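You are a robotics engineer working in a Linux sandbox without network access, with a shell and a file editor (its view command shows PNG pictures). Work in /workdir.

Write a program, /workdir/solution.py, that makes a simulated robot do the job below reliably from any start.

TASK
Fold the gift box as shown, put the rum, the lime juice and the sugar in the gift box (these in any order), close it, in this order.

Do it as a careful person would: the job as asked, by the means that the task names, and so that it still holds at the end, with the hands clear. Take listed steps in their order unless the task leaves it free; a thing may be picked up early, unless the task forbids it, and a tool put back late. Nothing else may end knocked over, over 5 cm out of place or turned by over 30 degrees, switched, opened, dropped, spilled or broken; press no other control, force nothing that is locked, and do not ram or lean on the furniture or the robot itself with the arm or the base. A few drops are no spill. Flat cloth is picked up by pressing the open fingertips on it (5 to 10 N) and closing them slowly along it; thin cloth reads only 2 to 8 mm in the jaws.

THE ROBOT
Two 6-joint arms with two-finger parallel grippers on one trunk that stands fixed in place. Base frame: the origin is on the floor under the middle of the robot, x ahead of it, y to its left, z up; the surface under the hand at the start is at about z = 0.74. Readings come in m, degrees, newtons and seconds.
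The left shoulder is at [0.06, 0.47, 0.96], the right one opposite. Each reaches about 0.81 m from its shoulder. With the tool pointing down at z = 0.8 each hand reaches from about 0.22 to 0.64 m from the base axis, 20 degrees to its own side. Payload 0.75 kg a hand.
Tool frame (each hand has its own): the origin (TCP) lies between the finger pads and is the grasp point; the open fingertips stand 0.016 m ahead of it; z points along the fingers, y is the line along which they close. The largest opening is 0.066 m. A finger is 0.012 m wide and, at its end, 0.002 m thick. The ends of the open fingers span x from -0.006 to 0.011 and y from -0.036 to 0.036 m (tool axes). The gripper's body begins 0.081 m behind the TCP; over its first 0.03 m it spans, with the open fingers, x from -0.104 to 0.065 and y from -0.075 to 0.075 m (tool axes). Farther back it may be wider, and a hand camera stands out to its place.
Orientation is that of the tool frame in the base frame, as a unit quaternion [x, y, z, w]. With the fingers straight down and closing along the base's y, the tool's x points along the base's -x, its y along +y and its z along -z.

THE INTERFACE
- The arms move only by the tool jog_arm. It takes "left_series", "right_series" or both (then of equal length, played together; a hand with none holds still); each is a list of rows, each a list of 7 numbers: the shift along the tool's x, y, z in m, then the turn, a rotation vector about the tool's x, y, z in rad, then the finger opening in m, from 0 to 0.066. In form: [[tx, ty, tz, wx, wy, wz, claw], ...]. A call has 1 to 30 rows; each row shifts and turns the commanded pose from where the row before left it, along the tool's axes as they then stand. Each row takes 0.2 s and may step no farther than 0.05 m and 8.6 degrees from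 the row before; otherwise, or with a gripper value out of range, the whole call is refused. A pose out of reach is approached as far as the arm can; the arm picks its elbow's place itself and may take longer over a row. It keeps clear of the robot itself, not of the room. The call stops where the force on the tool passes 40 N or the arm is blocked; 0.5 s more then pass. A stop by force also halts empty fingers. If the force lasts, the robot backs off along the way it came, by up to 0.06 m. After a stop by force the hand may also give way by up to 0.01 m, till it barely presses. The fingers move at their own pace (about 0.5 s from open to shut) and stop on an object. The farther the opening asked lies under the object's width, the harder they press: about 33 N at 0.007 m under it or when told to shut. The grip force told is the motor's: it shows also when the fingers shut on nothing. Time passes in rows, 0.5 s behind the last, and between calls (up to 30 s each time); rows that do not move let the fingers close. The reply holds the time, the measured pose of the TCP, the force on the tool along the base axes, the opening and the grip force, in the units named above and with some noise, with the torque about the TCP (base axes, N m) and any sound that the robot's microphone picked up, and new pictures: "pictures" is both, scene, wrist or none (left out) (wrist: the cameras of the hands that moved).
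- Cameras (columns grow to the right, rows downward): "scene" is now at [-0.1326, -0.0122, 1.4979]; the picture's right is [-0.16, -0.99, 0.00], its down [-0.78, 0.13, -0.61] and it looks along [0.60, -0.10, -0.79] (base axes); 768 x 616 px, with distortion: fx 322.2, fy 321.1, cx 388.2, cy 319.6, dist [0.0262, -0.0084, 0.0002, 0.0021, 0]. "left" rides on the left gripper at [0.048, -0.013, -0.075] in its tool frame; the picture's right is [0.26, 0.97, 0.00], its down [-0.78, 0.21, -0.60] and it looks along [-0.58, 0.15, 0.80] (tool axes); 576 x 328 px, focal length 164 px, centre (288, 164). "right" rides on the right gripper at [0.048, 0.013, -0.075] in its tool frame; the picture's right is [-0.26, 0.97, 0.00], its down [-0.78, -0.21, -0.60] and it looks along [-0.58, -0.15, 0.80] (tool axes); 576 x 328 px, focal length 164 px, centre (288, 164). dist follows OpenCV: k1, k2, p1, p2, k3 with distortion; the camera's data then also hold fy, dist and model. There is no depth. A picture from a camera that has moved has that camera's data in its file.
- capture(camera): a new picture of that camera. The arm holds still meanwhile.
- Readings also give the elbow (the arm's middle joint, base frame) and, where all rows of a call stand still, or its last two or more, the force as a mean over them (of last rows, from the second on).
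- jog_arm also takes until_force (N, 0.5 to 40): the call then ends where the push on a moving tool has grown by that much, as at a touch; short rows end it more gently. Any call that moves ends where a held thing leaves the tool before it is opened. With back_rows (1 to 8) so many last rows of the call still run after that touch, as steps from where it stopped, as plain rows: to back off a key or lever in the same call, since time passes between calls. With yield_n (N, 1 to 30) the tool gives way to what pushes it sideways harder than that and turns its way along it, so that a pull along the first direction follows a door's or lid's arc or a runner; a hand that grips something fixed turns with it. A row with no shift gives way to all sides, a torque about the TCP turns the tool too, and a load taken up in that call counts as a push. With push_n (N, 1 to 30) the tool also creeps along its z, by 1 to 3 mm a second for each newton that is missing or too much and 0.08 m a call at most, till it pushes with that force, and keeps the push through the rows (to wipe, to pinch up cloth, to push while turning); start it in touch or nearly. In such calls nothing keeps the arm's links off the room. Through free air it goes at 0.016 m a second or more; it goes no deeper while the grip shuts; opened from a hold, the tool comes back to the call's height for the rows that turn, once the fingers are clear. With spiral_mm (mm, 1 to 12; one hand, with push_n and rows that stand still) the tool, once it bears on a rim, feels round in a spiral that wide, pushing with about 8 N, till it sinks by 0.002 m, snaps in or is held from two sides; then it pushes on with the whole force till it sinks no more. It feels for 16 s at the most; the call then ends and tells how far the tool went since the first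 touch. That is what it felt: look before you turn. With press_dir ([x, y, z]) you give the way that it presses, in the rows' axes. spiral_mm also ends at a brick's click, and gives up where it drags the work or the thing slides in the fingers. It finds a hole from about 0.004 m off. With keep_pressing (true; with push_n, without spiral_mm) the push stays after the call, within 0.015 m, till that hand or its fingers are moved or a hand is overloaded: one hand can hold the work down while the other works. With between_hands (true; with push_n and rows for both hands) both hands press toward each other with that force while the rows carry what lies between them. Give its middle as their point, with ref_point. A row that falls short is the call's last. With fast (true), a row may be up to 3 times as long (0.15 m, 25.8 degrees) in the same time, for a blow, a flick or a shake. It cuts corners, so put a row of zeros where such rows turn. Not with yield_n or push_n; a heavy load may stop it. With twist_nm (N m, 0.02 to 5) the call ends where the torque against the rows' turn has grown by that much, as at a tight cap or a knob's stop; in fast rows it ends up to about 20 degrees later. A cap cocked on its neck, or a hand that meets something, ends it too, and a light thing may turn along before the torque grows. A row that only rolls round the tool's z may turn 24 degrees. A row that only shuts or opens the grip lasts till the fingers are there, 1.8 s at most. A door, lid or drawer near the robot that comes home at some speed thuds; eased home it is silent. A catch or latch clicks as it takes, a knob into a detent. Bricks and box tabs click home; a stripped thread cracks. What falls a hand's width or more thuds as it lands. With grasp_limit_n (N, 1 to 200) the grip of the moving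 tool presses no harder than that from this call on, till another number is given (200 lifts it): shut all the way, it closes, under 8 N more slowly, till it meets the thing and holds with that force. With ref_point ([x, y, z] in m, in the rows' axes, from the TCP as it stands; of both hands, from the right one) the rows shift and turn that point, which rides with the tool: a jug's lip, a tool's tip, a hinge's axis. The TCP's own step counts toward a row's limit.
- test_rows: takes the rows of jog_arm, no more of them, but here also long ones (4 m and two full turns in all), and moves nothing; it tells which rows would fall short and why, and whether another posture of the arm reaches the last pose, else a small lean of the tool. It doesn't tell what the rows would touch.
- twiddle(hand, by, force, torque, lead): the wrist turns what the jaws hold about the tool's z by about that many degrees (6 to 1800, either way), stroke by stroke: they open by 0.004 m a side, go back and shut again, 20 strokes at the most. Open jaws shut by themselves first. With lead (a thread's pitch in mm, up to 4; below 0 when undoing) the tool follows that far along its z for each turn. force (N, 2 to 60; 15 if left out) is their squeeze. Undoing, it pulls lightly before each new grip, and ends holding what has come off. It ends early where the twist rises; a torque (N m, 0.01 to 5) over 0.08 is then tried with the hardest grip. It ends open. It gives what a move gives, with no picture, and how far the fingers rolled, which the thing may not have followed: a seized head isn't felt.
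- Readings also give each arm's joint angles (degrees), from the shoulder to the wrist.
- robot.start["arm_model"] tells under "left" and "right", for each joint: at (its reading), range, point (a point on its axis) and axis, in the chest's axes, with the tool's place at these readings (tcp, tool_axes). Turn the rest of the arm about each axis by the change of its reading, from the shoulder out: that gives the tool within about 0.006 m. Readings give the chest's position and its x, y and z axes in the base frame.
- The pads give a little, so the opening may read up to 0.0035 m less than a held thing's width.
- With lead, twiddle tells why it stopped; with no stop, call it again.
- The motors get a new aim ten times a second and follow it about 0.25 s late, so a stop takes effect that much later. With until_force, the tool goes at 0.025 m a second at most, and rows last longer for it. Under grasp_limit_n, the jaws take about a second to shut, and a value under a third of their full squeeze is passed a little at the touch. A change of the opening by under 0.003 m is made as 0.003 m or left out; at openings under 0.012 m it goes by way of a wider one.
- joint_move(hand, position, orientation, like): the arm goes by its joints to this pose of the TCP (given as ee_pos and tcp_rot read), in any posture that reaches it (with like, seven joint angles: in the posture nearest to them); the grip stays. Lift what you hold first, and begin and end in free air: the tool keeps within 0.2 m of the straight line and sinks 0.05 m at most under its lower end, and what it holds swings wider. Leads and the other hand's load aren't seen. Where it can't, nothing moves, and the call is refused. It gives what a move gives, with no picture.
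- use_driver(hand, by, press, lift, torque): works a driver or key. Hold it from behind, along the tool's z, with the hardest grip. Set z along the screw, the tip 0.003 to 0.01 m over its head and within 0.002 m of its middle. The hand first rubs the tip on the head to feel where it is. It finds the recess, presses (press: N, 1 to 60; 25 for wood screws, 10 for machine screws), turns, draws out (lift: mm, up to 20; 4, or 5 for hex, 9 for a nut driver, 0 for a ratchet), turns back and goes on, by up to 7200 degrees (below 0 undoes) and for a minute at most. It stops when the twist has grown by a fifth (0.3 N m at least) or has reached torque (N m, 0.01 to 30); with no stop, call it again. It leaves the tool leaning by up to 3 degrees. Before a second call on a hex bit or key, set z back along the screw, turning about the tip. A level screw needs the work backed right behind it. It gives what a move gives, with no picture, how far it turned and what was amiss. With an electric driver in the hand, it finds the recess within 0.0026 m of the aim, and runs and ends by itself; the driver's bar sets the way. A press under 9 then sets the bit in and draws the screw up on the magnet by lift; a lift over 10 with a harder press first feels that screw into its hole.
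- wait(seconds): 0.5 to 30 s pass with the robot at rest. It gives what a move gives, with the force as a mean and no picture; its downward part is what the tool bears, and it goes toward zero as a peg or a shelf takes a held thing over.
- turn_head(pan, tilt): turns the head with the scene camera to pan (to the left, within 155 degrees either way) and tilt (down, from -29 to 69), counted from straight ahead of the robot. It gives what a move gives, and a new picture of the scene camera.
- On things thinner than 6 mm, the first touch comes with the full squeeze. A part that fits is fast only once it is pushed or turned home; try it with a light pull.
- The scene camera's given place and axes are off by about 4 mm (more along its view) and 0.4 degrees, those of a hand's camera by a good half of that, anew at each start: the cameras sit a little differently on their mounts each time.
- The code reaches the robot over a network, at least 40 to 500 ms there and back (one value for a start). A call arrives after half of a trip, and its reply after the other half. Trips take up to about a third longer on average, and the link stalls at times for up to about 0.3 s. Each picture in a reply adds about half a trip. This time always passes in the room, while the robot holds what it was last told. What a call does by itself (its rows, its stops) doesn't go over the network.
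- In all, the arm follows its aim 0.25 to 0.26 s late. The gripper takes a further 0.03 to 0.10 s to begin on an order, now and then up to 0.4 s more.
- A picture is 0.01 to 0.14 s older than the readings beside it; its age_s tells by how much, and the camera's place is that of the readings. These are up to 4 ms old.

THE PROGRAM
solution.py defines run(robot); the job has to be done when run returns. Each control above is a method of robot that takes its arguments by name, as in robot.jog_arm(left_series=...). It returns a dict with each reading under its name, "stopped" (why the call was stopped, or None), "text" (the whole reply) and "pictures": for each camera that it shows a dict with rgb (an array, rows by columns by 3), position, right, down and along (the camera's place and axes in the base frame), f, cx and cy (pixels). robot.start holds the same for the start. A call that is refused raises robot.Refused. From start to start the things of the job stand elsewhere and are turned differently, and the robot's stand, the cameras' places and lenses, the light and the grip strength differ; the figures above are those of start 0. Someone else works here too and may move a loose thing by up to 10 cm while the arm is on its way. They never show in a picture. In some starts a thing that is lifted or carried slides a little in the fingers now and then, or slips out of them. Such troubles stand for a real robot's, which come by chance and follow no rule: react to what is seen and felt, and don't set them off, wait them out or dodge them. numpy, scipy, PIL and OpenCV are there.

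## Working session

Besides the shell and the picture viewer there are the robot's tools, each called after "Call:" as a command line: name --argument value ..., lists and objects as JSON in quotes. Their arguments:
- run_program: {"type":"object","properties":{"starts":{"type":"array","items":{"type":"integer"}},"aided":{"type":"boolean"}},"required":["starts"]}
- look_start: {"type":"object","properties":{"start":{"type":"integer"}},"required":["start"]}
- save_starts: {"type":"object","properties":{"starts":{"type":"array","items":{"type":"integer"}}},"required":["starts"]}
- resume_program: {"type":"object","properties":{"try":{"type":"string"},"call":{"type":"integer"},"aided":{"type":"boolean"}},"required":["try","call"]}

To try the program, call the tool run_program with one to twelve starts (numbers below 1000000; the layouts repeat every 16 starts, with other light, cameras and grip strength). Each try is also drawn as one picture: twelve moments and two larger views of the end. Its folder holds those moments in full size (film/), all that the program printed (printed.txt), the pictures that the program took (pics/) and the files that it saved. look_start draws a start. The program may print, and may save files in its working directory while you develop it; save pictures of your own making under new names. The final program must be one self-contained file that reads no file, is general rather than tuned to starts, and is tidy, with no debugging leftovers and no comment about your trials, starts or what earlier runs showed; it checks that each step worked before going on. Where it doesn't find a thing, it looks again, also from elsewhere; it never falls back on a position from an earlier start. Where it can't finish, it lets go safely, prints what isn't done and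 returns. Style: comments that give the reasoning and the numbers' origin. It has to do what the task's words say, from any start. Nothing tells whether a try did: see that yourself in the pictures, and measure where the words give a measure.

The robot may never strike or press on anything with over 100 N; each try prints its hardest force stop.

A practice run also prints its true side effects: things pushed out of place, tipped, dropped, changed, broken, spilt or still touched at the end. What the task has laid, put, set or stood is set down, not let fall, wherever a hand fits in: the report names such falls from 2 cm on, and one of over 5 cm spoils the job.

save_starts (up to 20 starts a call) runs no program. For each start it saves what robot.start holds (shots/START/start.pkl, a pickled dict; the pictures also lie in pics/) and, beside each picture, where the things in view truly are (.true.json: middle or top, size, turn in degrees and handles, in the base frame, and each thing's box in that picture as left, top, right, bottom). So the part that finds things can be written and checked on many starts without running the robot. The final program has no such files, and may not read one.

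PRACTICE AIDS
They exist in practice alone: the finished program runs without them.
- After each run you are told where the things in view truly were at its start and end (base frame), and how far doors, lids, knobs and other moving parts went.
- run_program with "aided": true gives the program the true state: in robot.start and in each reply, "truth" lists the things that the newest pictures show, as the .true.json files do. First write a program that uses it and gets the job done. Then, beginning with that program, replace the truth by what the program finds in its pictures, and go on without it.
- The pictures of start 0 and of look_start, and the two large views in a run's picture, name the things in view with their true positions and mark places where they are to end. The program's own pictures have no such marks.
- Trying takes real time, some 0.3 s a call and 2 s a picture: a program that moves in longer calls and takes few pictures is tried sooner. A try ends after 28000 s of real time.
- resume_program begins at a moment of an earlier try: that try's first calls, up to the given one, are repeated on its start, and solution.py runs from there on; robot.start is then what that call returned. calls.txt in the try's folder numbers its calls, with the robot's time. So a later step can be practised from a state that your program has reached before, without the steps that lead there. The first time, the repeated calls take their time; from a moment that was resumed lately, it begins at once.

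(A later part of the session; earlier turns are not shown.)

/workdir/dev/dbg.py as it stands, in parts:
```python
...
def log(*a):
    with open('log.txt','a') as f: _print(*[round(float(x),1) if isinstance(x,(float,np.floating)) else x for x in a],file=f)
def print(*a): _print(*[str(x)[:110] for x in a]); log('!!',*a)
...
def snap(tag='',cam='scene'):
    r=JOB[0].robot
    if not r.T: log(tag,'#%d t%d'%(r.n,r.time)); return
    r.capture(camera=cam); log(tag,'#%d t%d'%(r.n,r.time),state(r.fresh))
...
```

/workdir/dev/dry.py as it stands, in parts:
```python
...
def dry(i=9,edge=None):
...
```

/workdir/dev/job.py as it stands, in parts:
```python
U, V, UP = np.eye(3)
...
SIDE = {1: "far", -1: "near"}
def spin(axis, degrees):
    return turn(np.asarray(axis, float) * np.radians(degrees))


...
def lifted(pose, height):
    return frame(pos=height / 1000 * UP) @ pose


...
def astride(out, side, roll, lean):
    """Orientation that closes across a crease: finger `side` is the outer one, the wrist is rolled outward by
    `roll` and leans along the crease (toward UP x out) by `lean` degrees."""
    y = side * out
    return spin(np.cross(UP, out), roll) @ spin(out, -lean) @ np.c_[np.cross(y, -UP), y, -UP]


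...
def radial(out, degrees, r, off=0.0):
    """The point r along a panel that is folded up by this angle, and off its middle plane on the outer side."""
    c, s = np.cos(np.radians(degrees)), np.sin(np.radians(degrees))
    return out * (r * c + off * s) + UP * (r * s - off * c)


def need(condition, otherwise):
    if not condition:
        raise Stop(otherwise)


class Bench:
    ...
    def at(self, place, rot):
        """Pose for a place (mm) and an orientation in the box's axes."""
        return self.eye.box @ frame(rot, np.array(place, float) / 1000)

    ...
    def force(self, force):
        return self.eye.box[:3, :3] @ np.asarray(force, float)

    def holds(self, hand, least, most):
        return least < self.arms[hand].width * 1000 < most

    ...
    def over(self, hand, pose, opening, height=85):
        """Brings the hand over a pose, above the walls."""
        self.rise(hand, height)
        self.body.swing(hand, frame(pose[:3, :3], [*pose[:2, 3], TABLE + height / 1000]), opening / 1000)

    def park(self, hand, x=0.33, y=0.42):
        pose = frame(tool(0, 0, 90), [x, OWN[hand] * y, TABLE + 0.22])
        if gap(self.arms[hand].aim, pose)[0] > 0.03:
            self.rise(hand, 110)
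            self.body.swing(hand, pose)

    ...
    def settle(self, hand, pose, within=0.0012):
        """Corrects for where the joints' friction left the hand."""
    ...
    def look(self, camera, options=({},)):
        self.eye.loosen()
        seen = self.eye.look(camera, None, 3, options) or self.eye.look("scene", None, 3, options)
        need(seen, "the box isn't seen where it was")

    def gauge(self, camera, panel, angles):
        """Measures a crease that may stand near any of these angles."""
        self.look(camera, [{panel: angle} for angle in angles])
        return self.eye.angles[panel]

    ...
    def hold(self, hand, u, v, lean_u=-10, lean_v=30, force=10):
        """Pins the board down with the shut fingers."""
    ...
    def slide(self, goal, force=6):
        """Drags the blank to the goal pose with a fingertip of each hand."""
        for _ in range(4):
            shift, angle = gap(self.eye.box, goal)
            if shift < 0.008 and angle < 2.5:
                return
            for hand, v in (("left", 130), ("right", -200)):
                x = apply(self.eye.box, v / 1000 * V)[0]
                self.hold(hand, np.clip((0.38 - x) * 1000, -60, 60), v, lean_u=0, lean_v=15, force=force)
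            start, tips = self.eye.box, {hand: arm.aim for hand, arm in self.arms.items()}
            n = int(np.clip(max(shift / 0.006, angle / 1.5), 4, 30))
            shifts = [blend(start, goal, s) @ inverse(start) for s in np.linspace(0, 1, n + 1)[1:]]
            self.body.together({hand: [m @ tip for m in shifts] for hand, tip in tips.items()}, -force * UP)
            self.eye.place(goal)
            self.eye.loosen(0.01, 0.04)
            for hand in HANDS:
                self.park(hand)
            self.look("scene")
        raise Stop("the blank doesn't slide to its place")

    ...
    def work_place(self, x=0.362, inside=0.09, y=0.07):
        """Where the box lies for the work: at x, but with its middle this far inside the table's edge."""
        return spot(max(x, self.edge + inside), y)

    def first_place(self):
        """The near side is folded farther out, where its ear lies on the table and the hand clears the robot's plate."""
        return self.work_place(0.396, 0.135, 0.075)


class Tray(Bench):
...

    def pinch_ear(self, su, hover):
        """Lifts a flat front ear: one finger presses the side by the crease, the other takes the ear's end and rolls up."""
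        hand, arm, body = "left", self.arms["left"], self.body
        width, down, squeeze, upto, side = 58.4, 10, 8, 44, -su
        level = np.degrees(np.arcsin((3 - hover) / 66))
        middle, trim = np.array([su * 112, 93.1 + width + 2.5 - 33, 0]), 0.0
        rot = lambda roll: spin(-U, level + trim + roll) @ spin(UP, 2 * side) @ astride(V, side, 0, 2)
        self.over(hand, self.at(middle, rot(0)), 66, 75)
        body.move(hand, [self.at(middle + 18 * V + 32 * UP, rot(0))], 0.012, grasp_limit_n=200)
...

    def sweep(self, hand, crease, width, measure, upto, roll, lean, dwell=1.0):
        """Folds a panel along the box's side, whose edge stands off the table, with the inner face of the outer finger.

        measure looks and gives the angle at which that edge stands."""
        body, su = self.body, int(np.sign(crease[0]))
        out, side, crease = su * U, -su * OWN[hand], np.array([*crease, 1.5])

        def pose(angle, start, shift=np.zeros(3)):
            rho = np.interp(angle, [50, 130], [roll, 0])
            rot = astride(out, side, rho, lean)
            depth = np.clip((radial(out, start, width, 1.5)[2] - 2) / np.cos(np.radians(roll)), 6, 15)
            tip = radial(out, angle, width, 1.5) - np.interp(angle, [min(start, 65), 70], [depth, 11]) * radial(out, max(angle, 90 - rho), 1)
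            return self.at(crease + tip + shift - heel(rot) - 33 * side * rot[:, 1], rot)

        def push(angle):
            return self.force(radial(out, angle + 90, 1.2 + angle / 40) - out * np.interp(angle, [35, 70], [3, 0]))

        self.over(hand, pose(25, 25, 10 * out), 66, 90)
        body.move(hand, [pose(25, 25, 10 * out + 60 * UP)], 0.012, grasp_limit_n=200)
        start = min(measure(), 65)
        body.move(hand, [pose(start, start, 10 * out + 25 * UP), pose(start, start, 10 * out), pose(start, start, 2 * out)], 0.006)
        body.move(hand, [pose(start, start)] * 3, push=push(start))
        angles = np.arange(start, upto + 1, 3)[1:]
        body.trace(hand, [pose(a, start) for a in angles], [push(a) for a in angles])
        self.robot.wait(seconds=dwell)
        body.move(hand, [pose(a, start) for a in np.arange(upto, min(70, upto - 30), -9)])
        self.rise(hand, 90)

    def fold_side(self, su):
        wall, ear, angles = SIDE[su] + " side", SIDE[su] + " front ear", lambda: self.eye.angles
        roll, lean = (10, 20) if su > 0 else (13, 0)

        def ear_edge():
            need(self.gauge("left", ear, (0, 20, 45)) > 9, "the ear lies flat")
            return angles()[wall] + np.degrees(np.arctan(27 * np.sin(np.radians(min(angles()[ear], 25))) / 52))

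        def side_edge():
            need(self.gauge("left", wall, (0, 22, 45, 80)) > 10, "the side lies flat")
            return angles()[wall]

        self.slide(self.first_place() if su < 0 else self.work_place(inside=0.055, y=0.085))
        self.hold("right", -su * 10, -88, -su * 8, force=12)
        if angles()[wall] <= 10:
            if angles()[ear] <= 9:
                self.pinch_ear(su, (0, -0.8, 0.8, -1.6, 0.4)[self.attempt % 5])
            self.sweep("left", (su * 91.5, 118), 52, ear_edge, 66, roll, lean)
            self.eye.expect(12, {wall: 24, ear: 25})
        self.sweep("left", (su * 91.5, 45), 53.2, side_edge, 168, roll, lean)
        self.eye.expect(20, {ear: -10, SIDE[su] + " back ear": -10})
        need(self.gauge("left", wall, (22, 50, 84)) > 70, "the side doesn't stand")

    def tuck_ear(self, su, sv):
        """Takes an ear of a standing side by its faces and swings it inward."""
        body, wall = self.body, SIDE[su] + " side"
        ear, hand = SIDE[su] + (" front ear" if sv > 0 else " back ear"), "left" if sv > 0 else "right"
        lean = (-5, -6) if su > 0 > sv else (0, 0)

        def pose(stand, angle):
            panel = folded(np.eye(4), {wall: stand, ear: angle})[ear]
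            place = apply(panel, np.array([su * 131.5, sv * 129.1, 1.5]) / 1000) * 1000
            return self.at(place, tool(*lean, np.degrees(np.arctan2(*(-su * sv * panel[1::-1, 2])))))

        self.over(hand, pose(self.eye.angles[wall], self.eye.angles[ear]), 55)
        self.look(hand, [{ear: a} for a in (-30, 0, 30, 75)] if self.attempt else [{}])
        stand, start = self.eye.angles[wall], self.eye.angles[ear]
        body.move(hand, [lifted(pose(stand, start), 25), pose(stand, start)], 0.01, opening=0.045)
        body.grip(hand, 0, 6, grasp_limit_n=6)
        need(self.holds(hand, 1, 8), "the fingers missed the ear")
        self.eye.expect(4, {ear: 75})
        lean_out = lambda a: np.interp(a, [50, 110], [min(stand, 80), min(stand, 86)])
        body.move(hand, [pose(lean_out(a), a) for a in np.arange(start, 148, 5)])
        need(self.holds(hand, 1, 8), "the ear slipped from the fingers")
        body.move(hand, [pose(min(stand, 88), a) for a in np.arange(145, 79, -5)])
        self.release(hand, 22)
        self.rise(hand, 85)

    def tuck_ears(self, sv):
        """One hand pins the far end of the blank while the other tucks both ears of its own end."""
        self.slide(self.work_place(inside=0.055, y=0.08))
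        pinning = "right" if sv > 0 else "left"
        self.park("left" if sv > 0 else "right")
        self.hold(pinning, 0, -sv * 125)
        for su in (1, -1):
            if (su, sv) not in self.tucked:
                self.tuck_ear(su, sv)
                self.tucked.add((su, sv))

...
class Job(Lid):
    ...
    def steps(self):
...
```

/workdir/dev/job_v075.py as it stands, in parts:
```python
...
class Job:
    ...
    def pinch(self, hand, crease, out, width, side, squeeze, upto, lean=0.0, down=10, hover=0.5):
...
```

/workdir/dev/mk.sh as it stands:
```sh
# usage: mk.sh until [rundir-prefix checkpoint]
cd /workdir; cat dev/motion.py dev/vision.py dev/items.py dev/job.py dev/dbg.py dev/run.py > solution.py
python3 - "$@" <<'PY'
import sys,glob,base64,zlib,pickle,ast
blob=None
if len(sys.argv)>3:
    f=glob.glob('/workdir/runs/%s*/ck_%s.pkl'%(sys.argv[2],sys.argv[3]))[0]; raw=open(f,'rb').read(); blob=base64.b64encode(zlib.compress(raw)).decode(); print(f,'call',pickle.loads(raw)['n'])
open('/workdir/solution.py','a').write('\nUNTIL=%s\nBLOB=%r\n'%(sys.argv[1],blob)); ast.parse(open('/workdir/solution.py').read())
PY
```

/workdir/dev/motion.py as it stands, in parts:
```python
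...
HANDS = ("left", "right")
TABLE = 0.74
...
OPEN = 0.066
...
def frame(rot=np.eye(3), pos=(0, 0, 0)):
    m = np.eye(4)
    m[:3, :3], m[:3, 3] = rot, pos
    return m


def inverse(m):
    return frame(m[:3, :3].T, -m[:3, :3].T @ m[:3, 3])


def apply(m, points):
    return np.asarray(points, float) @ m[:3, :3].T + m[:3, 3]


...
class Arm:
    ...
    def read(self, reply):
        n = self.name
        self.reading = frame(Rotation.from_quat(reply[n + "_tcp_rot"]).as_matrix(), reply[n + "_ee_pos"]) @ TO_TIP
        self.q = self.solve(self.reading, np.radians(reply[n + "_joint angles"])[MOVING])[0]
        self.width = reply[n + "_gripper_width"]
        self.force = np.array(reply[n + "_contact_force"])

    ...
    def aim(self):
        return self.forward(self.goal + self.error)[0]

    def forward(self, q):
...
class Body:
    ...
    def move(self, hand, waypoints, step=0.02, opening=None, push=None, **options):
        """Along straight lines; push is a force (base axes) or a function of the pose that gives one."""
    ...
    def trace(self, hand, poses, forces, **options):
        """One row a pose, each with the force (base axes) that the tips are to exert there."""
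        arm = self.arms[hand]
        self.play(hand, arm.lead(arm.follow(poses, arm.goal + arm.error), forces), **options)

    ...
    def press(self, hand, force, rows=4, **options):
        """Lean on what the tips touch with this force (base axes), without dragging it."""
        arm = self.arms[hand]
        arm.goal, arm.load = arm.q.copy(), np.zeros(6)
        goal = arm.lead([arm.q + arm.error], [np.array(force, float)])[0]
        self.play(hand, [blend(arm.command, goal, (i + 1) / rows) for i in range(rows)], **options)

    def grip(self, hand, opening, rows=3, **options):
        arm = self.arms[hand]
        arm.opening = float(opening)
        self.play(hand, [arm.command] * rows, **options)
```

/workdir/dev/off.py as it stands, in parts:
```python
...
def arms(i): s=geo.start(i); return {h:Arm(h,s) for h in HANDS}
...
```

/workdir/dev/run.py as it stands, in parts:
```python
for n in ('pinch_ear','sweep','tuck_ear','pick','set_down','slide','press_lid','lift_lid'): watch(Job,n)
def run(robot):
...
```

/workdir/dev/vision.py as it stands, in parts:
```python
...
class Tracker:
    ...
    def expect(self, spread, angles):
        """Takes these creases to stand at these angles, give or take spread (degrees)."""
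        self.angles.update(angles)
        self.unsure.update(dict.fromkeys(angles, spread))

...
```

```bash
cd /workdir; for s in 0 5; do echo "#### $s"; sed -n '/== 3/,$p' runs/078_start$s/log.txt | cut -c1-190 | head -70; done
```

```text
#### 0
== 3 fold the near side
      look #93 scene 345 348 1.4 True err [3.5 1.8] 0.1 | box(392 62 742 y2 t0) | est/true 
      look #107 scene 347 348 1.0 True err [3.4 1. ] -0.2 | box(391 69 741 y2 t0) | est/true 
   after slide  #108 t208 
      look #115 left 82 139 1.0 True err [1.5 0. ] -1.0 | box(392 71 741 y2 t0) | est/true 
      width left 59.8
      STOP 123 stopped in row 1 (left hand): the force on the tool passed its limit at 51 N (the readings
!! fold the near side: stopped in row 1 (left hand): the force on the tool passed its limit at 51 N (the readings are from after the stop); the commanded pose is now the measured one
   FAILED #124 t243 box(394 69 742 y2 t0)
   FAILED left #125 t243 
   FAILED right #126 t243 nFE-2
      look #135 scene 339 345 0.7 True err [3.  0.7] -0.1 | nFE0 box(417 66 742 y2 t0) | est/true nFE 15/-0
      look #149 scene 344 346 0.7 True err [2.9 1.5] -0.2 | box(395 72 742 y1 t0) | est/true nFE 12/0
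   after slide  #150 t291 
      look #157 left 72 91 0.8 True err [1.8 2.8] -0.5 | box(396 73 741 y1 t0) | est/true 
!! fold the near side: the ear lies flat
   FAILED #158 t308 
   FAILED left #159 t308 
   FAILED right #160 t308 
      look #168 scene 348 348 0.4 True err [2.7 1.9] -0.3 | box(394 69 741 y1 t0) | est/true 
   after slide  #169 t327 
      look #176 left 83 134 0.8 True err [1.9 0.4] -1.0 | box(395 72 741 y1 t0) | est/true 
      width left 61.3
   after pinch_ear -1 #188 t367 nFE19
      look #192 left 57 91 0.2 True err [1.9 0.8] -0.9 |  | est/true 
   after sweep left 52 66 13 0 #199 t390 nFE41 box(404 70 741 y-4 t0)
      look #202 left 82 93 4.0 True err [1.6 2.8] 0.7 |  | est/true nFE 33/41 nS 6/1
!! fold the near side: the side lies flat
   FAILED #203 t393 
   FAILED left #204 t393 
   FAILED right #205 t393 
      look #213 scene 346 346 1.2 True err [2.4 0.6] 0.1 | box(401 67 742 y-4 t0) | est/true 
      look #227 scene 344 344 0.9 True err [3.1 0.7] -0.5 | box(396 72 742 y-1 t0) | est/true 
   after slide  #228 t442 
      look #235 left 74 87 0.8 True err [1.6 1.1] -0.7 | box(399 74 741 y-1 t0) | est/true 
   after sweep left 52 66 13 0 #242 t473 nFE43 nS7 box(403 74 741 y-3 t0)
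      look #245 left 89 93 2.5 True err [1.6 1.4] -0.5 |  | est/true nFE 36/43
   after sweep left 168 13 0 #253 t499 nS53 box(425 67 741 y-13 t0)
      look #254 left 17 115 0.7 False err [-21.6   3.5] 9.5 |  | est/true nFE -10/43 nBE -10/1 nS 10/53
      look #255 scene 221 336 6.8 True err [-8.8  1.5] 2.6 |  | est/true nFE 13/43 nS 85/53
   end #256 t499 
== 4 fold the far side
      look #271 scene 237 389 1.2 True err [-9.8  0.4] 1.9 | nFE9 nS50 box(379 80 742 y-4 t0) | est/true nS 85/50
      look #285 scene 233 389 0.6 True err [-9.7  0.1] 2.0 | box(375 83 742 y-3 t0) | est/true nS 84/50
   after slide  #286 t568 
      look #294 left 93 152 3.1 True err [1.6 1.6] 0.4 | box(375 83 741 y-3 t0) | est/true nS 83/50
      width left 63.2
!! fold the far side: the left hand can't reach [0.5 0.2 0.8]
   FAILED #302 t604 box(374 83 741 y-3 t0)
   FAILED left #303 t604 
   FAILED right #304 t604 
      REACH 308 left hand out of reach, approached as far as the arm can row 1 (row 1: the arm can't take that pose from this posture; short by 0.0 m and 3.0 degrees)
      look #314 scene 231 389 1.1 True err [-7.8  0. ] 1.7 | box(374 84 742 y-3 t0) | est/true fFE 19/0 nS 83/50
   after slide  #315 t628 
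      look #322 left 64 99 3.0 True err [2.4 1.1] 0.1 | box(374 85 741 y-3 t0) | est/true nS 79/50
!! fold the far side: the ear lies flat
   FAILED #323 t645 
   FAILED left #324 t645 
   FAILED right #325 t645 
      look #333 scene 277 387 0.3 True err [2.  0.7] -0.1 | box(370 80 742 y-3 t0) | est/true nBE -4/1 nS 79/50
      look #347 scene 235 389 0.6 True err [-7.6  0.8] 2.0 | box(365 80 742 y-2 t0) | est/true nBE -5/1 nS 79/50
   after slide  #348 t696 
      look #356 left 87 142 2.6 True err [1.9 1.2] 0.7 | box(365 81 741 y-2 t0) | est/true nBE -5/1 nS 79/50
      width left 63.0
   after pinch_ear 1 #373 t747 fFE16 box(364 80 741 y-2 t0)
      look #379 left 82 105 1.0 True err [2.1 2. ] 0.8 |  | est/true nBE -5/1 nS 77/50
   after sweep left 52 66 10 20 #386 t778 fFE22 box(353 83 741 y3 t0)
      look #389 left 88 148 4.2 True err [3.2 1.7] -0.6 |  | est/true nBE -5/1 fS 80/1 nS 77/50
   after sweep left 168 10 20 #397 t804 
      look #398 left 78 113 2.3 True err [3.3 1.9] 0.5 |  | est/true fFE 3/22 nFE 5/10 fBE -10/1 nBE -5/1 fS 35/1 nS 75/50
#### 5
== 3 fold the near side
      look #114 scene 345 351 1.6 True err [2.8 3. ] 0.8 | box(391 71 742 y-3 t0) | est/true 
   after slide  #115 t220 
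      look #122 left 48 126 1.1 False err [1.9 0.9] 0.8 | box(392 73 741 y-3 t0) | est/true 
      look #123 scene 264 286 0.8 True err [3.2 3.1] 0.9 |  | est/true 
      width left 63.5
   after pinch_ear -1 0 #136 t261 nFE18
      look #140 left 63 89 0.7 True err [1.8 4. ] 0.3 |  | est/true 
   after sweep left 52 66 13 0 #147 t285 nFE41 box(404 70 741 y-9 t0)
      look #150 left 84 97 5.4 True err [1.4 3.4] 1.6 |  | est/true nFE 34/41 nS 10/1
!! fold the near side: the side lies flat
   FAILED #151 t287 
   FAILED left #152 t287 
   FAILED right #153 t287 
      look #161 scene 337 347 1.4 True err [1.  2.8] 0.8 | box(402 67 742 y-9 t0) | est/true 
      look #175 scene 338 346 1.3 True err [1.9 2.1] 1.2 | box(398 73 742 y-4 t0) | est/true 
      look #189 scene 338 346 0.9 True err [2.3 2.1] 1.0 | box(397 72 742 y-3 t0) | est/true 
   after slide  #190 t367 
      look #197 left 67 89 1.0 True err [1.9 2.8] 0.4 | box(398 74 741 y-3 t0) | est/true 
   after sweep left 52 66 13 0 #204 t398 box(409 73 741 y-8 t0)
      look #207 left 86 100 4.7 True err [1.6 2.6] 1.0 |  | est/true nFE 21/41
!! fold the near side: the side lies flat
   FAILED #208 t401 
   FAILED left #209 t401 
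   FAILED right #210 t401 
      look #218 scene 329 349 0.6 True err [2.6 1.9] 0.5 | box(406 69 742 y-8 t0) | est/true nFE 22/41
      look #232 scene 328 348 1.3 True err [2.6 1.6] 1.0 | box(398 73 742 y-4 t0) | est/true nFE 22/40
      look #246 scene 328 347 1.0 True err [2.9 1.9] 0.6 | box(396 72 742 y-3 t0) | est/true nFE 23/40
   after slide  #247 t481 
      look #254 left 65 90 0.7 True err [2.3 1.5] 0.0 | box(397 74 741 y-3 t0) | est/true nFE 22/40
   after sweep left 52 66 13 0 #261 t514 nS4 box(408 72 741 y-9 t0)
      look #264 left 79 95 4.3 True err [0.1 0.2] 2.0 |  | est/true nFE 27/41 nS 21/4
   after sweep left 168 13 0 #272 t539 box(412 70 741 y-10 t0)
      look #273 left 86 107 2.9 True err [3.9 3.4] 0.9 |  | est/true nFE -2/41 nBE -10/1 nS 24/3
!! fold the near side: the side doesn't stand
   FAILED #274 t539 
   FAILED left #275 t539 
   FAILED right #276 t539 
      look #284 scene 324 351 2.4 True err [2.1 2.5] 0.4 | box(409 67 742 y-10 t0) | est/true nFE -1/41
      look #298 scene 327 350 1.7 True err [2.2 2.5] 1.2 | box(401 71 742 y-5 t0) | est/true nFE -1/40
      look #312 scene 327 350 1.1 True err [3.3 2.5] 0.4 | box(396 71 742 y-3 t0) | est/true nFE -1/40
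      look #326 scene 327 350 0.9 True err [2.8 2.3] 1.0 | box(396 70 742 y-3 t0) | est/true nFE -1/40
   after slide  #327 t649 
      look #334 left 32 128 0.5 False err [ 2.  -0.8] 1.0 | box(397 73 741 y-3 t0) | est/true nFE -1/40
      look #335 scene 239 289 0.7 True err [3.2 1.5] 1.1 |  | est/true nFE -1/40
      width left 54.5
      STOP 343 stopped in row 1 (left hand): the force on the tool passed its limit at 51 N (the readings
!! fold the near side: stopped in row 1 (left hand): the force on the tool passed its limit at 51 N (the readings are from after the stop); the commanded pose is now the measured one
   FAILED #344 t684 nFE-7 fBE2 nBE2 nS0 BW2 box(398 73 745 y-3 t2)
   FAILED left #345 t684 
   FAILED right #346 t684 nFE-9 box(398 73 746 y-3 t2)
      look #355 scene 340 348 0.8 True err [3.1 1.6] 0.8 | nFE3 nS2 BW0 box(398 67 742 y-3 t0) | est/true nFE 14/3
      look #369 scene 341 349 0.9 True err [3.  2.4] 0.7 | box(396 68 742 y-2 t0) | est/true nFE 11/3
   after slide  #370 t731 
      look #377 left 67 91 0.9 True err [2.  1.9] -0.0 | box(398 70 741 y-2 t0) | est/true 
!! fold the near side: the ear lies flat
   FAILED #378 t748 
   FAILED left #379 t748 
   FAILED right #380 t748 
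   end #387 t767 box(395 67 742 y-2 t0)
!! GAVE UP 3 fold the near side
```

```bash
cd /workdir; ls runs | tr '\n' ' '; for r in 043 044 046; do echo "### $r"; cat runs/${r}*/printed.txt | cut -c1-200 | head -60; done
```

```text
002_start0 003_start9 004_start9 005_start9 006_start9 007_start9 008_start9 009_start9 010_start2 011_start2 012_start2 013_start2 014_start2 015_start2 016_start2 017_start2 018_start2 019_start2 020_start2 021_start2 022_start2 023_start2 024_start2 025_start2 026_start2 027_start2 028_start2 029_start2 030_start8 031_start0 032_start7 033_start7 034_start7 035_start7 036_start0 036_start5 037_start9 038_start9 039_start9 040_start9 041_start9 042_start9 043_start9 044_start9 045_start9 046_start9 047_start9 048_start9 049_start9 050_start9 051_start9 052_start9 053_start9 054_start9 055_start9 056_start9 057_start9 058_start9 059_start9 060_start9 061_start9 062_start9 063_start9 064_start9 065_start9 066_start9 067_start9 068_start9 069_start9 070_start9 071_start9 072_start9 073_start9 074_start9 075_start9 076_start9 077_start0 077_start1 077_start2 077_start3 077_start4 077_start5 077_start6 077_start7 078_start0 078_start2 078_start5 078_start9 ### 043
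   hold [-1.5  2.4 -1.4] [ 5.3 -3.4 18.2]
   hold [-3.6 -1.6 -2.4] [ 2.2  1.4 13. ]
   slid [1.2 1.2 0.3] [ 1.5 -3.2 -0. ]
 #95 box [0.376, 0.095, 0.742] 178.0 t0 nFE-37 nBE-37
CHECKPOINT slid 98
   look ('left', 135, 208, 0.7, True) err [1.8 3.3] 0.9
   pinch [ 1.7 10.8  1.5] 30.2
   rolled 0.0 [-7.2  1.9 16. ]
   rolled 0.0 [-11.5   6.3  19.3]
   held #111 box [0.375, 0.097, 0.742] 179.0 t0 nFE-37 fBE1 nS88
row 1 (row 1: the arm can't take that pose from this posture; short by 0.0 m and 3.0 degrees)
 #115 box [0.377, 0.078, 0.741] 177.0 t0 nFE-37 fBE1 nS88
   look ('left', 174, 184, 3.4, True) err [2.2 7.6] 0.4
   pinch [-3.1 -0.4 -0.2] 59.4
   rolled 33.3 [-2.7 -2.4 22.2]
   rolled 0.0 [-0.7 -0.8  9.4]
   held #128 box [0.407, 0.086, 0.742] 177.0 t0 WT1 nFE-37 fBE1 nS87
 #132 box [0.367, 0.085, 0.741] 175.0 t0 nFE-37 fBE1 nS87
CHECKPOINT side 132
   hold [-2.5 -0.  -2. ] [ 5.9  8.9 16.7]
   sweep [ 7.5 -2.   3.7]
   at 53 #145 box [0.365, 0.086, 0.741] 176.0 t0 fBE1 nBE-37 nS87
   at 105 #147 box [0.365, 0.086, 0.741] 176.0 t0 nFE-37 fBE1 nBE-37 nS87
   at 158 #149 box [0.365, 0.086, 0.741] 176.0 t0 nFE-37 fBE1 nBE-37 nS87
 #153 box [0.365, 0.086, 0.741] 176.0 t0 fBE1 nBE-37 nS87
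CHECKPOINT side2 153
   ear #158 box [0.364, 0.086, 0.741] 176.0 t0 nFE-37 fBE1 nBE-37 nS87
 #161 box [0.364, 0.086, 0.741] 176.0 t0 nFE-37 fBE1 nBE-37 nS87
stopped in row 23 (left hand): the force on the tool passed its limit at 40 N (the readings are from after the stop); the commanded pose is now the measured one
 #167 box [0.402, 0.07, 0.742] 162.0 t0 WT1 IW1 nFE4 fBE1 nBE-37 nS88
### 044
   look ('left', 84, 194, 1.0, False) err [2.8 2.8] 0.8
   set [-1.   0.4  1.8] 0.4
   set [-1.3  0.5  2.3] -0.1
   pinch [ 1.  12.1  1.5] 9.0
slipped
 #111 box [0.371, 0.079, 0.742] 176.0 t0 nFE-37 fBE1 nS88
### 046
   look ('left', 131, 191, 0.7, True) err [1.9 3.1] 1.0
   set [-3.2  1.3 -0.1] -0.1
   pinch [-3.3  1.3 -0. ] 64.4
   rolled 63.3 [-11.6   8.8  22.1]
   rolled 59.9 [-16.   14.8  27.4]
   held #113 box [0.376, 0.096, 0.742] 178.0 t0 fFE43 nFE-37 fBE1 nS88
 #117 box [0.377, 0.094, 0.742] 178.0 t0 fFE18 nFE-37 fBE1 nS88
   look ('left', 155, 164, 0.8, True) err [1.2 6.1] 0.6
   set [-4.   1.6  0.2] 0.2
   pinch [-4.7  1.6  0.2] 64.4
   rolled 61.0 [10.9 -6.9 -1.6]
   rolled 28.8 [-1.5 -0.4 17.6]
   held #131 box [0.368, 0.094, 0.742] -179.0 t0 fFE18 nFE-36 fBE1 fS4 nS88
 #135 box [0.364, 0.094, 0.742] -179.0 t0 fFE18 nFE-36 fBE1 fS4 nS88
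CHECKPOINT side 135
   hold [-1.4  0.7 -1.7] [ 2.5  5.  15.8]
   look ('left', 76, 113, 3.8, True) err [3.3 2.9] 0.3
   sweep [ 0.9 -0.6 -0.1]
   at 54 #148 box [0.36, 0.094, 0.741] -178.0 t0 fFE18 fBE1 nBE-37 fS46 nS87
   at 103 #150 box [0.36, 0.094, 0.741] -178.0 t0 fFE18 nFE-36 fBE1 nBE-37 fS93 nS87
   at 152 #152 box [0.36, 0.094, 0.744] -178.0 t1 FW-7 WT5 fFE17 nFE-36 nBE-37 fS115 nS87 BW1
 #156 box [0.359, 0.094, 0.741] -177.0 t0 WT1 IW1 fFE15 fBE-1 nBE-37 fS64 nS87
CHECKPOINT side2 156
   ear #161 box [0.359, 0.094, 0.741] -177.0 t0 WT1 IW1 fFE53 nFE-36 fBE-1 nBE-37 fS65 nS87
   ear #163 box [0.359, 0.094, 0.741] -177.0 t0 WT1 IW1 fFE145 nFE-36 fBE-1 nBE-37 fS54 nS87
 #166 box [0.359, 0.094, 0.741] -177.0 t0 WT1 IW1 fFE74 nFE-36 fBE-1 nBE-37 fS55 nS87
row 5 (row 5: the arm would meet the robot's body; short by 0.009 m and 1.0 degrees)
row 1 (row 1: the arm would meet the robot's body; short by 0.017 m and 3.0 degrees)
   ear #170 box [0.359, 0.094, 0.741] -177.0 t0 WT1 IW1 fFE74 nFE-36 fBE-1 nBE-37 fS55 nS87
row 1 (row 1: the arm would meet the robot's body; short by 0.028 m and 2.0 degrees)
   ear #172 box [0.359, 0.094, 0.741] -177.0 t0 WT1 IW1 fFE74 nFE-36 fBE-1 nBE-37 fS55 nS87
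 #175 box [0.359, 0.094, 0.741] -177.0 t0 WT1 IW1 fFE74 nFE-36 fBE-1 nBE-37 fS55 nS87
CHECKPOINT ears 175
 #176 box [0.359, 0.094, 0.741] -177.0 t0 WT1 IW1 fFE74 nFE-36 fBE-1 nBE-37 fS55 nS87
```

```bash
cd /workdir; for r in 041 042 047 048 049; do echo "### $r"; cat runs/${r}*/printed.txt | cut -c1-160 | head -40; done; cat dev/dry.py
```

```text
### 041
 #59 box [0.419, 0.094, 0.781] 179.0 t7 FW-6 nFE14 nS12 BW1
[-115.7  107.6   60. ] [-0.8  1.6 -6.8]
 #61 box [0.42, 0.092, 0.782] 179.0 t7 FW-6 nFE13 nS12 BW1
 #63 box [0.42, 0.091, 0.783] 179.0 t7 FW-6 nFE13 nS12 LID1 BW1
 #65 box [0.416, 0.093, 0.813] 179.0 t12 FW-8 nFE12 nS12 LID1
 #66 box [0.417, 0.094, 0.813] 179.0 t12 FW-8 nFE12 nS12 LID1
### 042
   pinch [-1.8  0.1  1.3] 60.8
   rolled 59.9 [-5.9  9.7 24.7]
   rolled 58.5 [-7.5 11.6 30.1]
   held #42 box [0.405, 0.096, 0.742] 180.0 t0 nFE47
 #46 box [0.407, 0.093, 0.742] 180.0 t0 nFE20
CHECKPOINT ear 46
   pinch [0.5 1.3 1.1] 61.9
   rolled 60.8 [-9.9  7.5 23. ]
   rolled 54.0 [-11.8  10.4  27.3]
   held #57 box [0.406, 0.093, 0.742] 180.0 t0 nFE37 nS43
 #61 box [0.411, 0.089, 0.742] 179.0 t0 nFE22 nS17
CHECKPOINT side 61
   hold [-1.8 -1.6 -2.6] [ 8.3  9.6 18.1]
   sweep [-2.6  3.5 -3.4]
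   at 67 #74 box [0.411, 0.088, 0.741] 179.0 t0 nFE22 nS67
   at 118 #76 box [0.411, 0.088, 0.744] 179.0 t1 FW-6 WT4 nFE22 fBE1 nS108 BW1
   at 168 #78 box [0.413, 0.087, 0.741] 178.0 t0 nFE-39 fBE1 nBE-38 nS150
 #82 box [0.413, 0.087, 0.741] 178.0 t0 nFE-37 fBE1 nBE-37 nS88
CHECKPOINT side2 82
 #83 box [0.413, 0.087, 0.741] 178.0 t0 nFE-37 fBE1 nBE-37 nS88
### 047
   hold [-1.1 -0.1 -1.9] [ 7.   8.3 18.5]
   sweep [4.1 0.4 4.1]
   at 57 #109 box [0.374, 0.098, 0.741] 180.0 t0 fBE1 nBE-37 nS88
   at 114 #111 box [0.374, 0.097, 0.741] 180.0 t0 nFE-37 fBE1 nBE-37 nS88
dwell 0.5 #115 box [0.374, 0.097, 0.741] 180.0 t0 fBE1 nBE-37 nS88
   look ('left', 89, 120, 1.8, True) err [1.2 3.9] 0.5
   sweep [ 5.2 -0.2  4.3]
   at 57 #123 box [0.37, 0.098, 0.741] -178.0 t0 fBE1 nBE-37 nS88
   at 114 #125 box [0.37, 0.098, 0.741] -178.0 t0 nFE-37 fBE1 nBE-37 nS88
dwell 30 #129 box [0.37, 0.098, 0.741] -178.0 t0 fBE1 nBE-37 nS88
   look ('left', 90, 121, 2.0, True) err [0.8 3.7] 0.4
   sweep [ 4.1 -0.5  4.5]
   at 57 #137 box [0.366, 0.099, 0.741] -176.0 t0 fBE1 nBE-37 nS88
   at 114 #139 box [0.366, 0.099, 0.741] -176.0 t0 nFE-37 fBE1 nBE-37 nS88
dwell 90 #145 box [0.366, 0.099, 0.741] -176.0 t0 fBE1 nBE-37 nS88
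   sweep [5.1 0.7 4.6]
   at 57 #153 box [0.363, 0.1, 0.741] -175.0 t0 fBE1 nBE-37 nS88
   at 114 #155 box [0.363, 0.1, 0.741] -175.0 t0 nFE-37 fBE1 nBE-37 nS88
dwell 240 #166 box [0.364, 0.098, 0.741] -175.0 t0 fBE1 nBE-36 nS87
 #167 box [0.364, 0.098, 0.741] -175.0 t0 fBE1 nBE-36 nS87
### 048
   hold [-1.  -0.3 -1.9] [ 8.1 12.  17.1]
   look ('left', 79, 111, 3.6, True) err [2.8 3.3] 0.1
   sweep [ 0.5 -0.3 -0.4]
   at 52 #148 box [0.361, 0.095, 0.741] -178.0 t0 fFE18 fBE1 nBE-37 fS45 nS87
   at 100 #150 box [0.361, 0.095, 0.741] -178.0 t0 fFE18 nFE-36 fBE1 nBE-37 fS92 nS87
   end #152 box [0.361, 0.095, 0.741] -178.0 t0 fFE18 nFE-36 fBE1 nBE-37 fS93 nS87
dwell 0.5 #155 box [0.361, 0.095, 0.741] -178.0 t0 fFE18 fBE1 nBE-37 fS49 nS87
   sweep [-0.8  0.1 -0.2]
   at 76 #163 box [0.361, 0.094, 0.741] -178.0 t0 fFE18 nFE-36 fBE1 nBE-37 fS78 nS87
   at 100 #165 box [0.36, 0.094, 0.742] -177.0 t0 FW-1 fFE18 nFE-36 fBE1 nBE-37 fS98 nS87
   end #167 box [0.358, 0.094, 0.742] -177.0 t0 fFE16 nFE-36 fBE1 nBE-37 fS97 nS87
dwell 30 #170 box [0.358, 0.094, 0.741] -177.0 t0 fFE16 fBE1 nBE-37 fS57 nS87
   look ('left', 105, 139, 1.2, True) err [3.4 3. ] 0.8
   sweep [-0.2  0.   0. ]
   at 78 #178 box [0.358, 0.094, 0.741] -177.0 t0 fFE16 nFE-36 fBE1 nBE-37 fS80 nS87
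   at 99 #180 box [0.358, 0.094, 0.742] -177.0 t0 fFE16 nFE-36 fBE1 nBE-37 fS98 nS87
   end #184 box [0.356, 0.094, 0.741] -176.0 t0 fFE14 nFE-36 fBE1 nBE-37 fS97 nS87
dwell 90 #187 box [0.356, 0.094, 0.741] -176.0 t0 fFE14 fBE1 nBE-37 fS57 nS87
   look ('left', 96, 140, 1.1, True) err [3.7 2.4] 0.5
   sweep [-0.   0.3  0.2]
   at 78 #195 box [0.356, 0.094, 0.741] -176.0 t0 fFE14 nFE-36 fBE1 nBE-36 fS80 nS87
   at 99 #197 box [0.356, 0.094, 0.742] -176.0 t0 fFE14 nFE-36 fBE1 nBE-36 fS98 nS87
   end #206 box [0.355, 0.094, 0.741] -175.0 t0 fFE14 nFE-36 fBE1 nBE-36 fS97 nS87
dwell 240 #209 box [0.355, 0.094, 0.741] -175.0 t0 fFE14 fBE1 nBE-36 fS57 nS87
   look ('left', 93, 142, 1.0, True) err [3.5 2. ] 0.6
   sweep [-0.5 -0.8  1.7]
   at 78 #217 box [0.355, 0.094, 0.741] -175.0 t0 fFE14 nFE-36 fBE1 nBE-36 fS80 nS87
   at 99 #219 box [0.355, 0.094, 0.742] -175.0 t0 fFE14 nFE-36 fBE1 nBE-36 fS98 nS87
   end #240 box [0.353, 0.093, 0.741] -173.0 t0 fFE14 nFE-36 nBE-36 fS96 nS87
dwell 600 #243 box [0.353, 0.093, 0.741] -173.0 t0 fFE14 nBE-36 fS57 nS87
free #245 box [0.354, 0.093, 0.741] -173.0 t0 fFE14 nBE-36 fS57 nS87
free #247 box [0.354, 0.093, 0.741] -173.0 t0 fFE14 nBE-36 fS57 nS87
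free #249 box [0.354, 0.093, 0.741] -173.0 t0 fFE15 nBE-36 fS57 nS87
### 049
   hold [-2.1 -0.3 -1.9] [ 9.2 13.9 17.6]
   look ('left', 78, 111, 3.7, True) err [3.6 3.3] 0.2
   sweep [ 0.7 -0.2 -0.5]
   at 86 #148 box [0.361, 0.095, 0.741] -178.0 t0 fFE18 nFE-36 fBE1 nBE-37 fS79 nS87
   at 166 #150 box [0.359, 0.094, 0.741] -177.0 t0 fFE-15 nFE-36 fBE-14 nBE-37 fS142 nS87
   end #152 box [0.359, 0.094, 0.741] -177.0 t0 fFE-24 nFE-36 fBE-23 nBE-37 fS145 nS87
 #155 box [0.359, 0.094, 0.741] -177.0 t0 fFE-3 fBE-8 nBE-37 fS80 nS87
CHECKPOINT side2 155
   hold [ 0.  -3.4 -2. ] [ 5.7  8.7 16.7]
   look ('left', 57, 67, 2.4, True) err [2.6 5.5] 0.4
   ear 3.1 [-1.8  0.  -1.8]
   mid #167 box [0.359, 0.092, 0.742] -177.0 t1 fFE45 fBE-8 nBE-37 fS81
   end #169 box [0.359, 0.092, 0.742] -177.0 t0 fFE142 fBE-8 nBE-37 fS78
 #173 box [0.359, 0.092, 0.741] -177.0 t0 fFE75 fBE-8 nBE-37 fS80
   look ('left', 149, 297, 1.4, True) err [3.1 1.4] 0.1
   ear 2.5 [-1.6  2.  -2.8]
   mid #180 box [0.359, 0.092, 0.743] -177.0 t1 fFE75 nFE46 fBE-8 nBE-37 nS85 BW1
   end #182 box [0.359, 0.092, 0.741] -177.0 t0 fFE75 nFE138 fBE-8 nBE-37 nS83
 #186 box [0.359, 0.092, 0.741] -177.0 t0 nFE73 fBE-8 nBE-37 fS80 nS86
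CHECKPOINT front 189
   hold [-0.5  0.2 -0.9] [ 5.4 -3.8 15.9]
   ear 4.2 [-0.5  0.9 -1.9]
   mid #201 box [0.359, 0.089, 0.742] -178.0 t0 fFE75 nFE73 fBE40 fS87 nS86 BW-1
   end #203 box [0.359, 0.089, 0.742] -178.0 t0 nFE73 fBE143 nBE-37 fS79 nS86
 #207 box [0.359, 0.089, 0.741] -178.0 t0 fFE75 nFE73 fBE76 fS80 nS86
   look ('right', 171, 217, 1.1, True) err [3.2 3. ] 0.5
   ear 2.5 [2.  1.2 3.1]
   mid #214 box [0.359, 0.089, 0.742] -178.0 t0 fFE75 nFE73 fBE76 nBE48 fS80 nS88 BW-1
   end #216 box [0.359, 0.09, 0.741] -178.0 t0 fFE75 nFE73 fBE76 nBE143 fS80 nS92
 #220 box [0.359, 0.09, 0.741] -178.0 t0 fFE75 nFE73 fBE76 nBE75 fS80 nS89
CHECKPOINT ears 220
 #221 box [0.359, 0.09, 0.741] -178.0 t0 fFE75 nFE73 fBE76 nBE75 fS80 nS89
"""kinematic dry run: prints reach margins and clearances of each step"""
import sys,pickle,json,glob,numpy as np
exec(''.join(open('/workdir/dev/%s.py'%n).read() for n in ('motion','vision','items','job')))
from scipy.spatial import cKDTree
np.set_printoptions(precision=1,suppress=True,linewidth=200)
def boxpts(x,y,z,n=4): return np.array(np.meshgrid(np.linspace(*x,n),np.linspace(*y,n),np.linspace(*z,n))).reshape(3,-1).T
HANDPTS=np.vstack([boxpts((-22,22),(-75,75),(-120,-81),6),boxpts((35,60),(-25,25),(-100,-72)),boxpts((-108,-50),(-30,30),(-135,-81)),boxpts((-28,28),(-28,28),(-230,-120),5)])/1000-[0,0,TIP]
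class Dry:
    class Refused(Exception): pass
    def __init__(s,i): s.start=pickle.load(open('/workdir/shots/%d/start.pkl'%i,'rb')); s.stat={}
    def wait(s,**k): pass
    def turn_head(s,**k): pass
def truth(i):
    T={}
    for f in glob.glob('/workdir/shots/%d/pics/*.true.json'%i):
        t=json.load(open(f)); T.update({x['name']:x for x in (t['things'] if isinstance(t,dict) else t)})
    return T
def dry(i=9,edge=None):
    j=Job(Dry(i)); T=truth(i); t=T['gift box']; j.eye.place(spot(*t['centre'][:2],t['yaw']-180)); b=j.body; st=j.robot.stat
    j.edge=edge or (0.296 if i==2 else 0.23); j.things={it:spot(*T[it.name]['centre'][:2],T[it.name]['yaw']) for it in ITEMS}; j.shifts=[]
    def low(k,v): st[k]=min(st.get(k,9e9),v)
    def visit(hand,q):
        arm=b.arms[hand]; arm.q=q; pose=arm.forward(q)[0]; P=apply(pose,HANDPTS)
        o=b.arms['right' if hand=='left' else 'left']; O=apply(o.pose,HANDPTS)
        low('hands',1000*cKDTree(O).query(P)[0].min()); low('table',1000*(P[:,2].min()-TABLE))
        low('plate',1000*np.maximum(P[:,0]-.175,P[:,2]-.838).min()); low('-card',-1000*(P[:,0]-.58*(P[:,2]-TABLE)).max())
        low('straight',np.degrees(q[2])); low('J5',abs(np.degrees(q[4]))); low('limit',np.degrees(np.minimum(q-arm.limits[:,0],arm.limits[:,1]-q).min()))
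        if j.eye.angles['back wall']>20 and j.check_lid:
            F=folded(j.eye.box,j.eye.angles); L=np.vstack([apply(F[n],PANELS[n].rim[::2,0]) for n in ('lid','flap','far wing','near wing')]+[apply(F['lid'],boxpts((-.087,.087),(-.33,-.15),(0,0),10))])
            pts=arm.forward(q)[2]; fore=pts[2]+np.linspace(0,1,20)[:,None]*(pts[4]-pts[2])
            low('lid',1000*min(cKDTree(L).query(P)[0].min(),cKDTree(L).query(fore)[0].min()-0.04))
    j.check_lid=True
    for h,arm in b.arms.items():
        def lead(path,forces,arm=arm,h=h):
            for q in path: visit(h,q)
            arm.goal=path[-1]; return [arm.forward(q)[0] for q in path]
        arm.lead=lead; arm.learn=lambda m:None
    def play(hand,commands,**k): b.arms[hand].command=commands[-1]; b.arms[hand].width=0.061 if k.get('grasp_limit_n')==8 else b.arms[hand].opening; b.clicks+=1
    b.play=play
    def look(name,view=None,tries=1,options=({},)):
        if len(options)>1:
            k=list(options[0]); j.eye.angles.update(options[0] if len(k)>1 else options[1] if k[0].endswith('ear') or (k[0].endswith('side') and len(options)==4) else options[-1])
        return True
    j.eye.look=look; j.eye.capture=lambda n:None; j.eye.camera=lambda *a:None; j.survey=lambda it:[j.park(h) for h in HANDS]
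    j.holds=lambda hand,a,c:(a,c) not in ((-1,1),) or b.arms[hand].opening==0
    Item.refine=lambda self,v,c,pose,floor=0:(0.9,pose)
    b.together=lambda paths,f:[b.trace(h,p,[f]*len(p)) for h,p in paths.items()]
    sh=j.shift
    def shift(it): sh(it); j.shifts.append(it.name[0])
    j.shift=shift
    for h in HANDS: j.park(h)
    def do(name,f,quiet=False):
        st.clear()
        try: f(); r=''
        except Stop as e: r=str(e)
        if not quiet or r: print('%-26s'%name,' '.join('%s %.0f'%kv for kv in st.items()),r)
        return dict(st)
    j.dry=do
    return j
if __name__=='__main__':
    for i in map(int,sys.argv[1:]):
        j=dry(i); print('start',i)
        for name,f in j.steps()[2:]: j.dry(name,f)
        print(j.shifts)
```

```bash
cd /workdir; cp dev/job.py dev/job_v078.py; python3 - <<'EOF'
import re
s=open('dev/job.py').read()
a=s.index('    def pinch_ear(self, su, hover):'); b=s.index('    def sweep(self')
s=s[:a]+'''    def pinch(self, su, hover, squeeze, down, upto=40):
        """Lifts a flat side: one finger presses the floor by the crease, the other takes the side's edge and rolls up."""
        hand, arm, body = "left", self.arms["left"], self.body
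        out, side, edge, opening = su * U, -su, np.array([su * 144.7, 60, 0]), 61
        rot = lambda tilt: spin(np.cross(UP, out), tilt) @ astride(out, side, 0, 0)
        # Places are those of the outer fingertip.
        pose = lambda place, tilt: self.at(place - side * opening / 2 * rot(tilt)[:, 1], rot(tilt))
        tip = lambda finger: apply(inverse(self.eye.box) @ arm.pose, finger * side * arm.width / 2 * V) * 1000
        self.over(hand, pose(edge, 0), opening, 75)
        body.move(hand, [pose(edge + 12 * out + 35 * UP, 0)], 0.012, grasp_limit_n=200)
        self.look(hand)
        opening = arm.width * 1000

        def touch(place, tilt, force):
            body.move(hand, [pose(place, tilt)], 0.003, push=-3 * UP)
            body.press(hand, -force * UP, 3)

        self.settle(hand, pose(edge + 1 * out + 10 * UP, 0))
        touch(edge + 1 * out + 2 * UP, 0, 6)
        board = tip(-1)[2]
        log('      inner', tip(-1), tip(1))
        body.move(hand, [pose(edge + 7 * out + 8 * UP, 6)], 0.004)
        touch(edge + 7 * out - UP, 6, 6)
        table = tip(1)[2]
        log('      outer', tip(-1), tip(1))
        body.move(hand, [pose(edge - 2 * out + table * UP, 6)], 0.002, push=self.force(-2 * UP - 4 * out))
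        log('      slid', tip(-1), tip(1))
        level, trim = np.degrees(np.arcsin((board - table - hover) / opening)), 0.0
        for _ in range(4):
            body.move(hand, [pose(tip(1) * [1, 1, 0] + (table + hover) * UP, level + trim)] * 2, push=self.force(-down * UP - 2 * out))
            miss = level - np.degrees(np.arcsin((tip(-1) - tip(1))[2] / opening))
            log('      set', tip(-1), tip(1), level, '%.2f' % miss, arm.force)
            if abs(miss) < 0.25:
                break
            trim += miss
        body.press(hand, -down * UP, 1)
        body.grip(hand, 0, 6, grasp_limit_n=squeeze)
        log('      shut', tip(-1), tip(1), arm.width * 1000)
        held = lambda: self.holds(hand, 52, 65)
        pivot, opening = tip(-1), arm.width * 1000
        arc = lambda t: pose(pivot + radial(out, t - level, opening), level + trim - t)
        for angles in np.array_split(np.arange(2, upto + 1, 2), 3):
            if held():
                body.trace(hand, [arc(t) for t in angles], [-UP * (down + squeeze * np.sin(np.radians(t))) for t in angles])
                log('      rolled', tip(-1), tip(1), arm.force); snap('      roll', 'scene')
        raised = held()
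        body.move(hand, [lifted(arm.aim, 4 if raised else 35)] * 2)
        body.grip(hand, OPEN, 2, grasp_limit_n=200)
        body.move(hand, [frame(self.at(pivot, rot(-0.6 * upto))[:3, :3], [*arm.aim[:2, 3], TABLE + 0.07])], 0.012)
        need(raised, "the side's edge slipped from the finger")

'''+s[b:]
a=s.index('    def fold_side(self, su):'); b=s.index('    def tuck_ear(self')
s=s[:a]+'''    def fold_side(self, su):
        wall = SIDE[su] + " side"
        roll, lean = (10, 20) if su > 0 else (13, 0)
        self.slide(self.first_place() if su < 0 else self.work_place(inside=0.055, y=0.085))
        self.hold("right", -su * 10, -70, -su * 8, force=15)
        if wall not in self.done:
            self.pinch(su, *((0.5, 10, 14), (0.2, 14, 18), (0.8, 8, 12), (0.4, 7, 10), (0.0, 12, 18))[self.attempt % 5])
            self.done.add(wall)
            self.eye.expect(3, {wall: 17})
        self.sweep("left", (su * 91.5, 60), 53.2, lambda: self.look("left") or 16, 168, roll, lean)
        self.eye.expect(20, {SIDE[su] + " front ear": -10, SIDE[su] + " back ear": -10})
        for hand in HANDS:
            self.park(hand)
        need(self.gauge("scene", wall, (15, 50, 84)) > 70, "the side doesn't stand")

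'''+s[b:]
s=s.replace("self.tucked","self.done").replace("self.attempt, self.done, self.things","self.attempt, self.done, self.things")
s=s.replace("if shift < 0.008 and angle < 2.5:","if shift < 0.012 and angle < 5:")
open('dev/job.py','w').write(s)
d=open('dev/dbg.py').read().replace("'pinch_ear'","'pinch'"); open('dev/dbg.py','w').write(d)
d=open('dev/dry.py').read()
d=d.replace("from scipy.spatial import cKDTree","from scipy.spatial import cKDTree\nlog=snap=lambda *a:None").replace("b.arms[hand].width=0.061 if k.get('grasp_limit_n')==8 else","b.arms[hand].width=0.059 if k.get('grasp_limit_n')==10 else")
open('dev/dry.py','w').write(d)
EOF
python3 dev/dry.py 9 2 | grep -E "side|start"
```

```text
start 9
fold the near side         hands 56 table 47 plate 6 -card -483 straight 71 J5 30 limit 18 
fold the far side          hands 56 table 48 plate 113 -card -523 straight 60 J5 21 limit 2 
start 2
fold the near side         hands 56 table 47 plate 34 -card -518 straight 61 J5 30 limit 14 
fold the far side          hands 56 table 48 plate 78 -card -523 straight 60 J5 21 limit 2 
```

```bash
cd /workdir; cat > /tmp/t.py <<'EOF'
import sys; sys.argv=['x']
exec(open('/workdir/dev/dry.py').read().split("if __name__")[0])
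j=dry(9)
for n,f in j.steps()[2:4]: j.dry(n,f,True)
for h,arm in j.arms.items():
    l=arm.lead
    def lead(path,forces,l=l,arm=arm,h=h):
        m=[np.degrees(np.minimum(q-arm.limits[:,0],arm.limits[:,1]-q)) for q in path]; k=np.argmin([x.min() for x in m])
        if m[k].min()<15: print(h,len(path),k,np.degrees(path[k]),arm.forward(path[k])[0][:3,3]*1000, -arm.forward(path[k])[0][:3,2]*100)
        return l(path,forces)
    arm.lead=lead
j.dry(*j.steps()[4])
EOF
python3 /tmp/t.py
```

```text
left 6 5 [ 49.6  38.1 101.5 -65.6  30.7 195.1] [468.1 145.  760. ] [-61.1  -0.   79.2]
left 2 0 [ 49.6  37.6 101.6 -64.8  30.9 194.2] [468.1 145.  764. ] [-61.1  -0.   79.2]
left 4 0 [ 48.6  35.8  99.9 -53.6  31.5 182.2] [468.1 145.  775.5] [-56.3   0.   82.7]
fold the far side          hands 56 table 48 plate 113 -card -523 straight 60 J5 21 limit 2 
```

```bash
cd /workdir; python3 - <<'EOF'
s=open('dev/job.py').read()
s=s.replace("su * U, -su, np.array([su * 144.7, 60, 0]), 61","su * U, 1, np.array([su * 144.7, 74, 0]), 61")
s=s.replace('self.hold("right", -su * 10, -70, -su * 8, force=15)','self.hold("right", -su * 10, -85, -su * 8, force=15)').replace("(su * 91.5, 60), 53.2","(su * 91.5, 50), 53.2")
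open('dev/job.py','w').write(s)
EOF
python3 dev/dry.py 9 2 | grep -E "side|start"; python3 /tmp/t.py; sh dev/mk.sh 4
```

```text
start 9
fold the near side         hands 61 table 47 plate 6 -card -483 straight 75 J5 30 limit 20 
fold the far side          hands 34 table 48 plate 113 -card -523 straight 64 J5 20 limit 17 
start 2
fold the near side         hands 61 table 47 plate 34 -card -518 straight 65 J5 30 limit 16 
fold the far side          hands 34 table 48 plate 78 -card -523 straight 64 J5 20 limit 17 
fold the far side          hands 34 table 48 plate 113 -card -523 straight 64 J5 20 limit 17 
```

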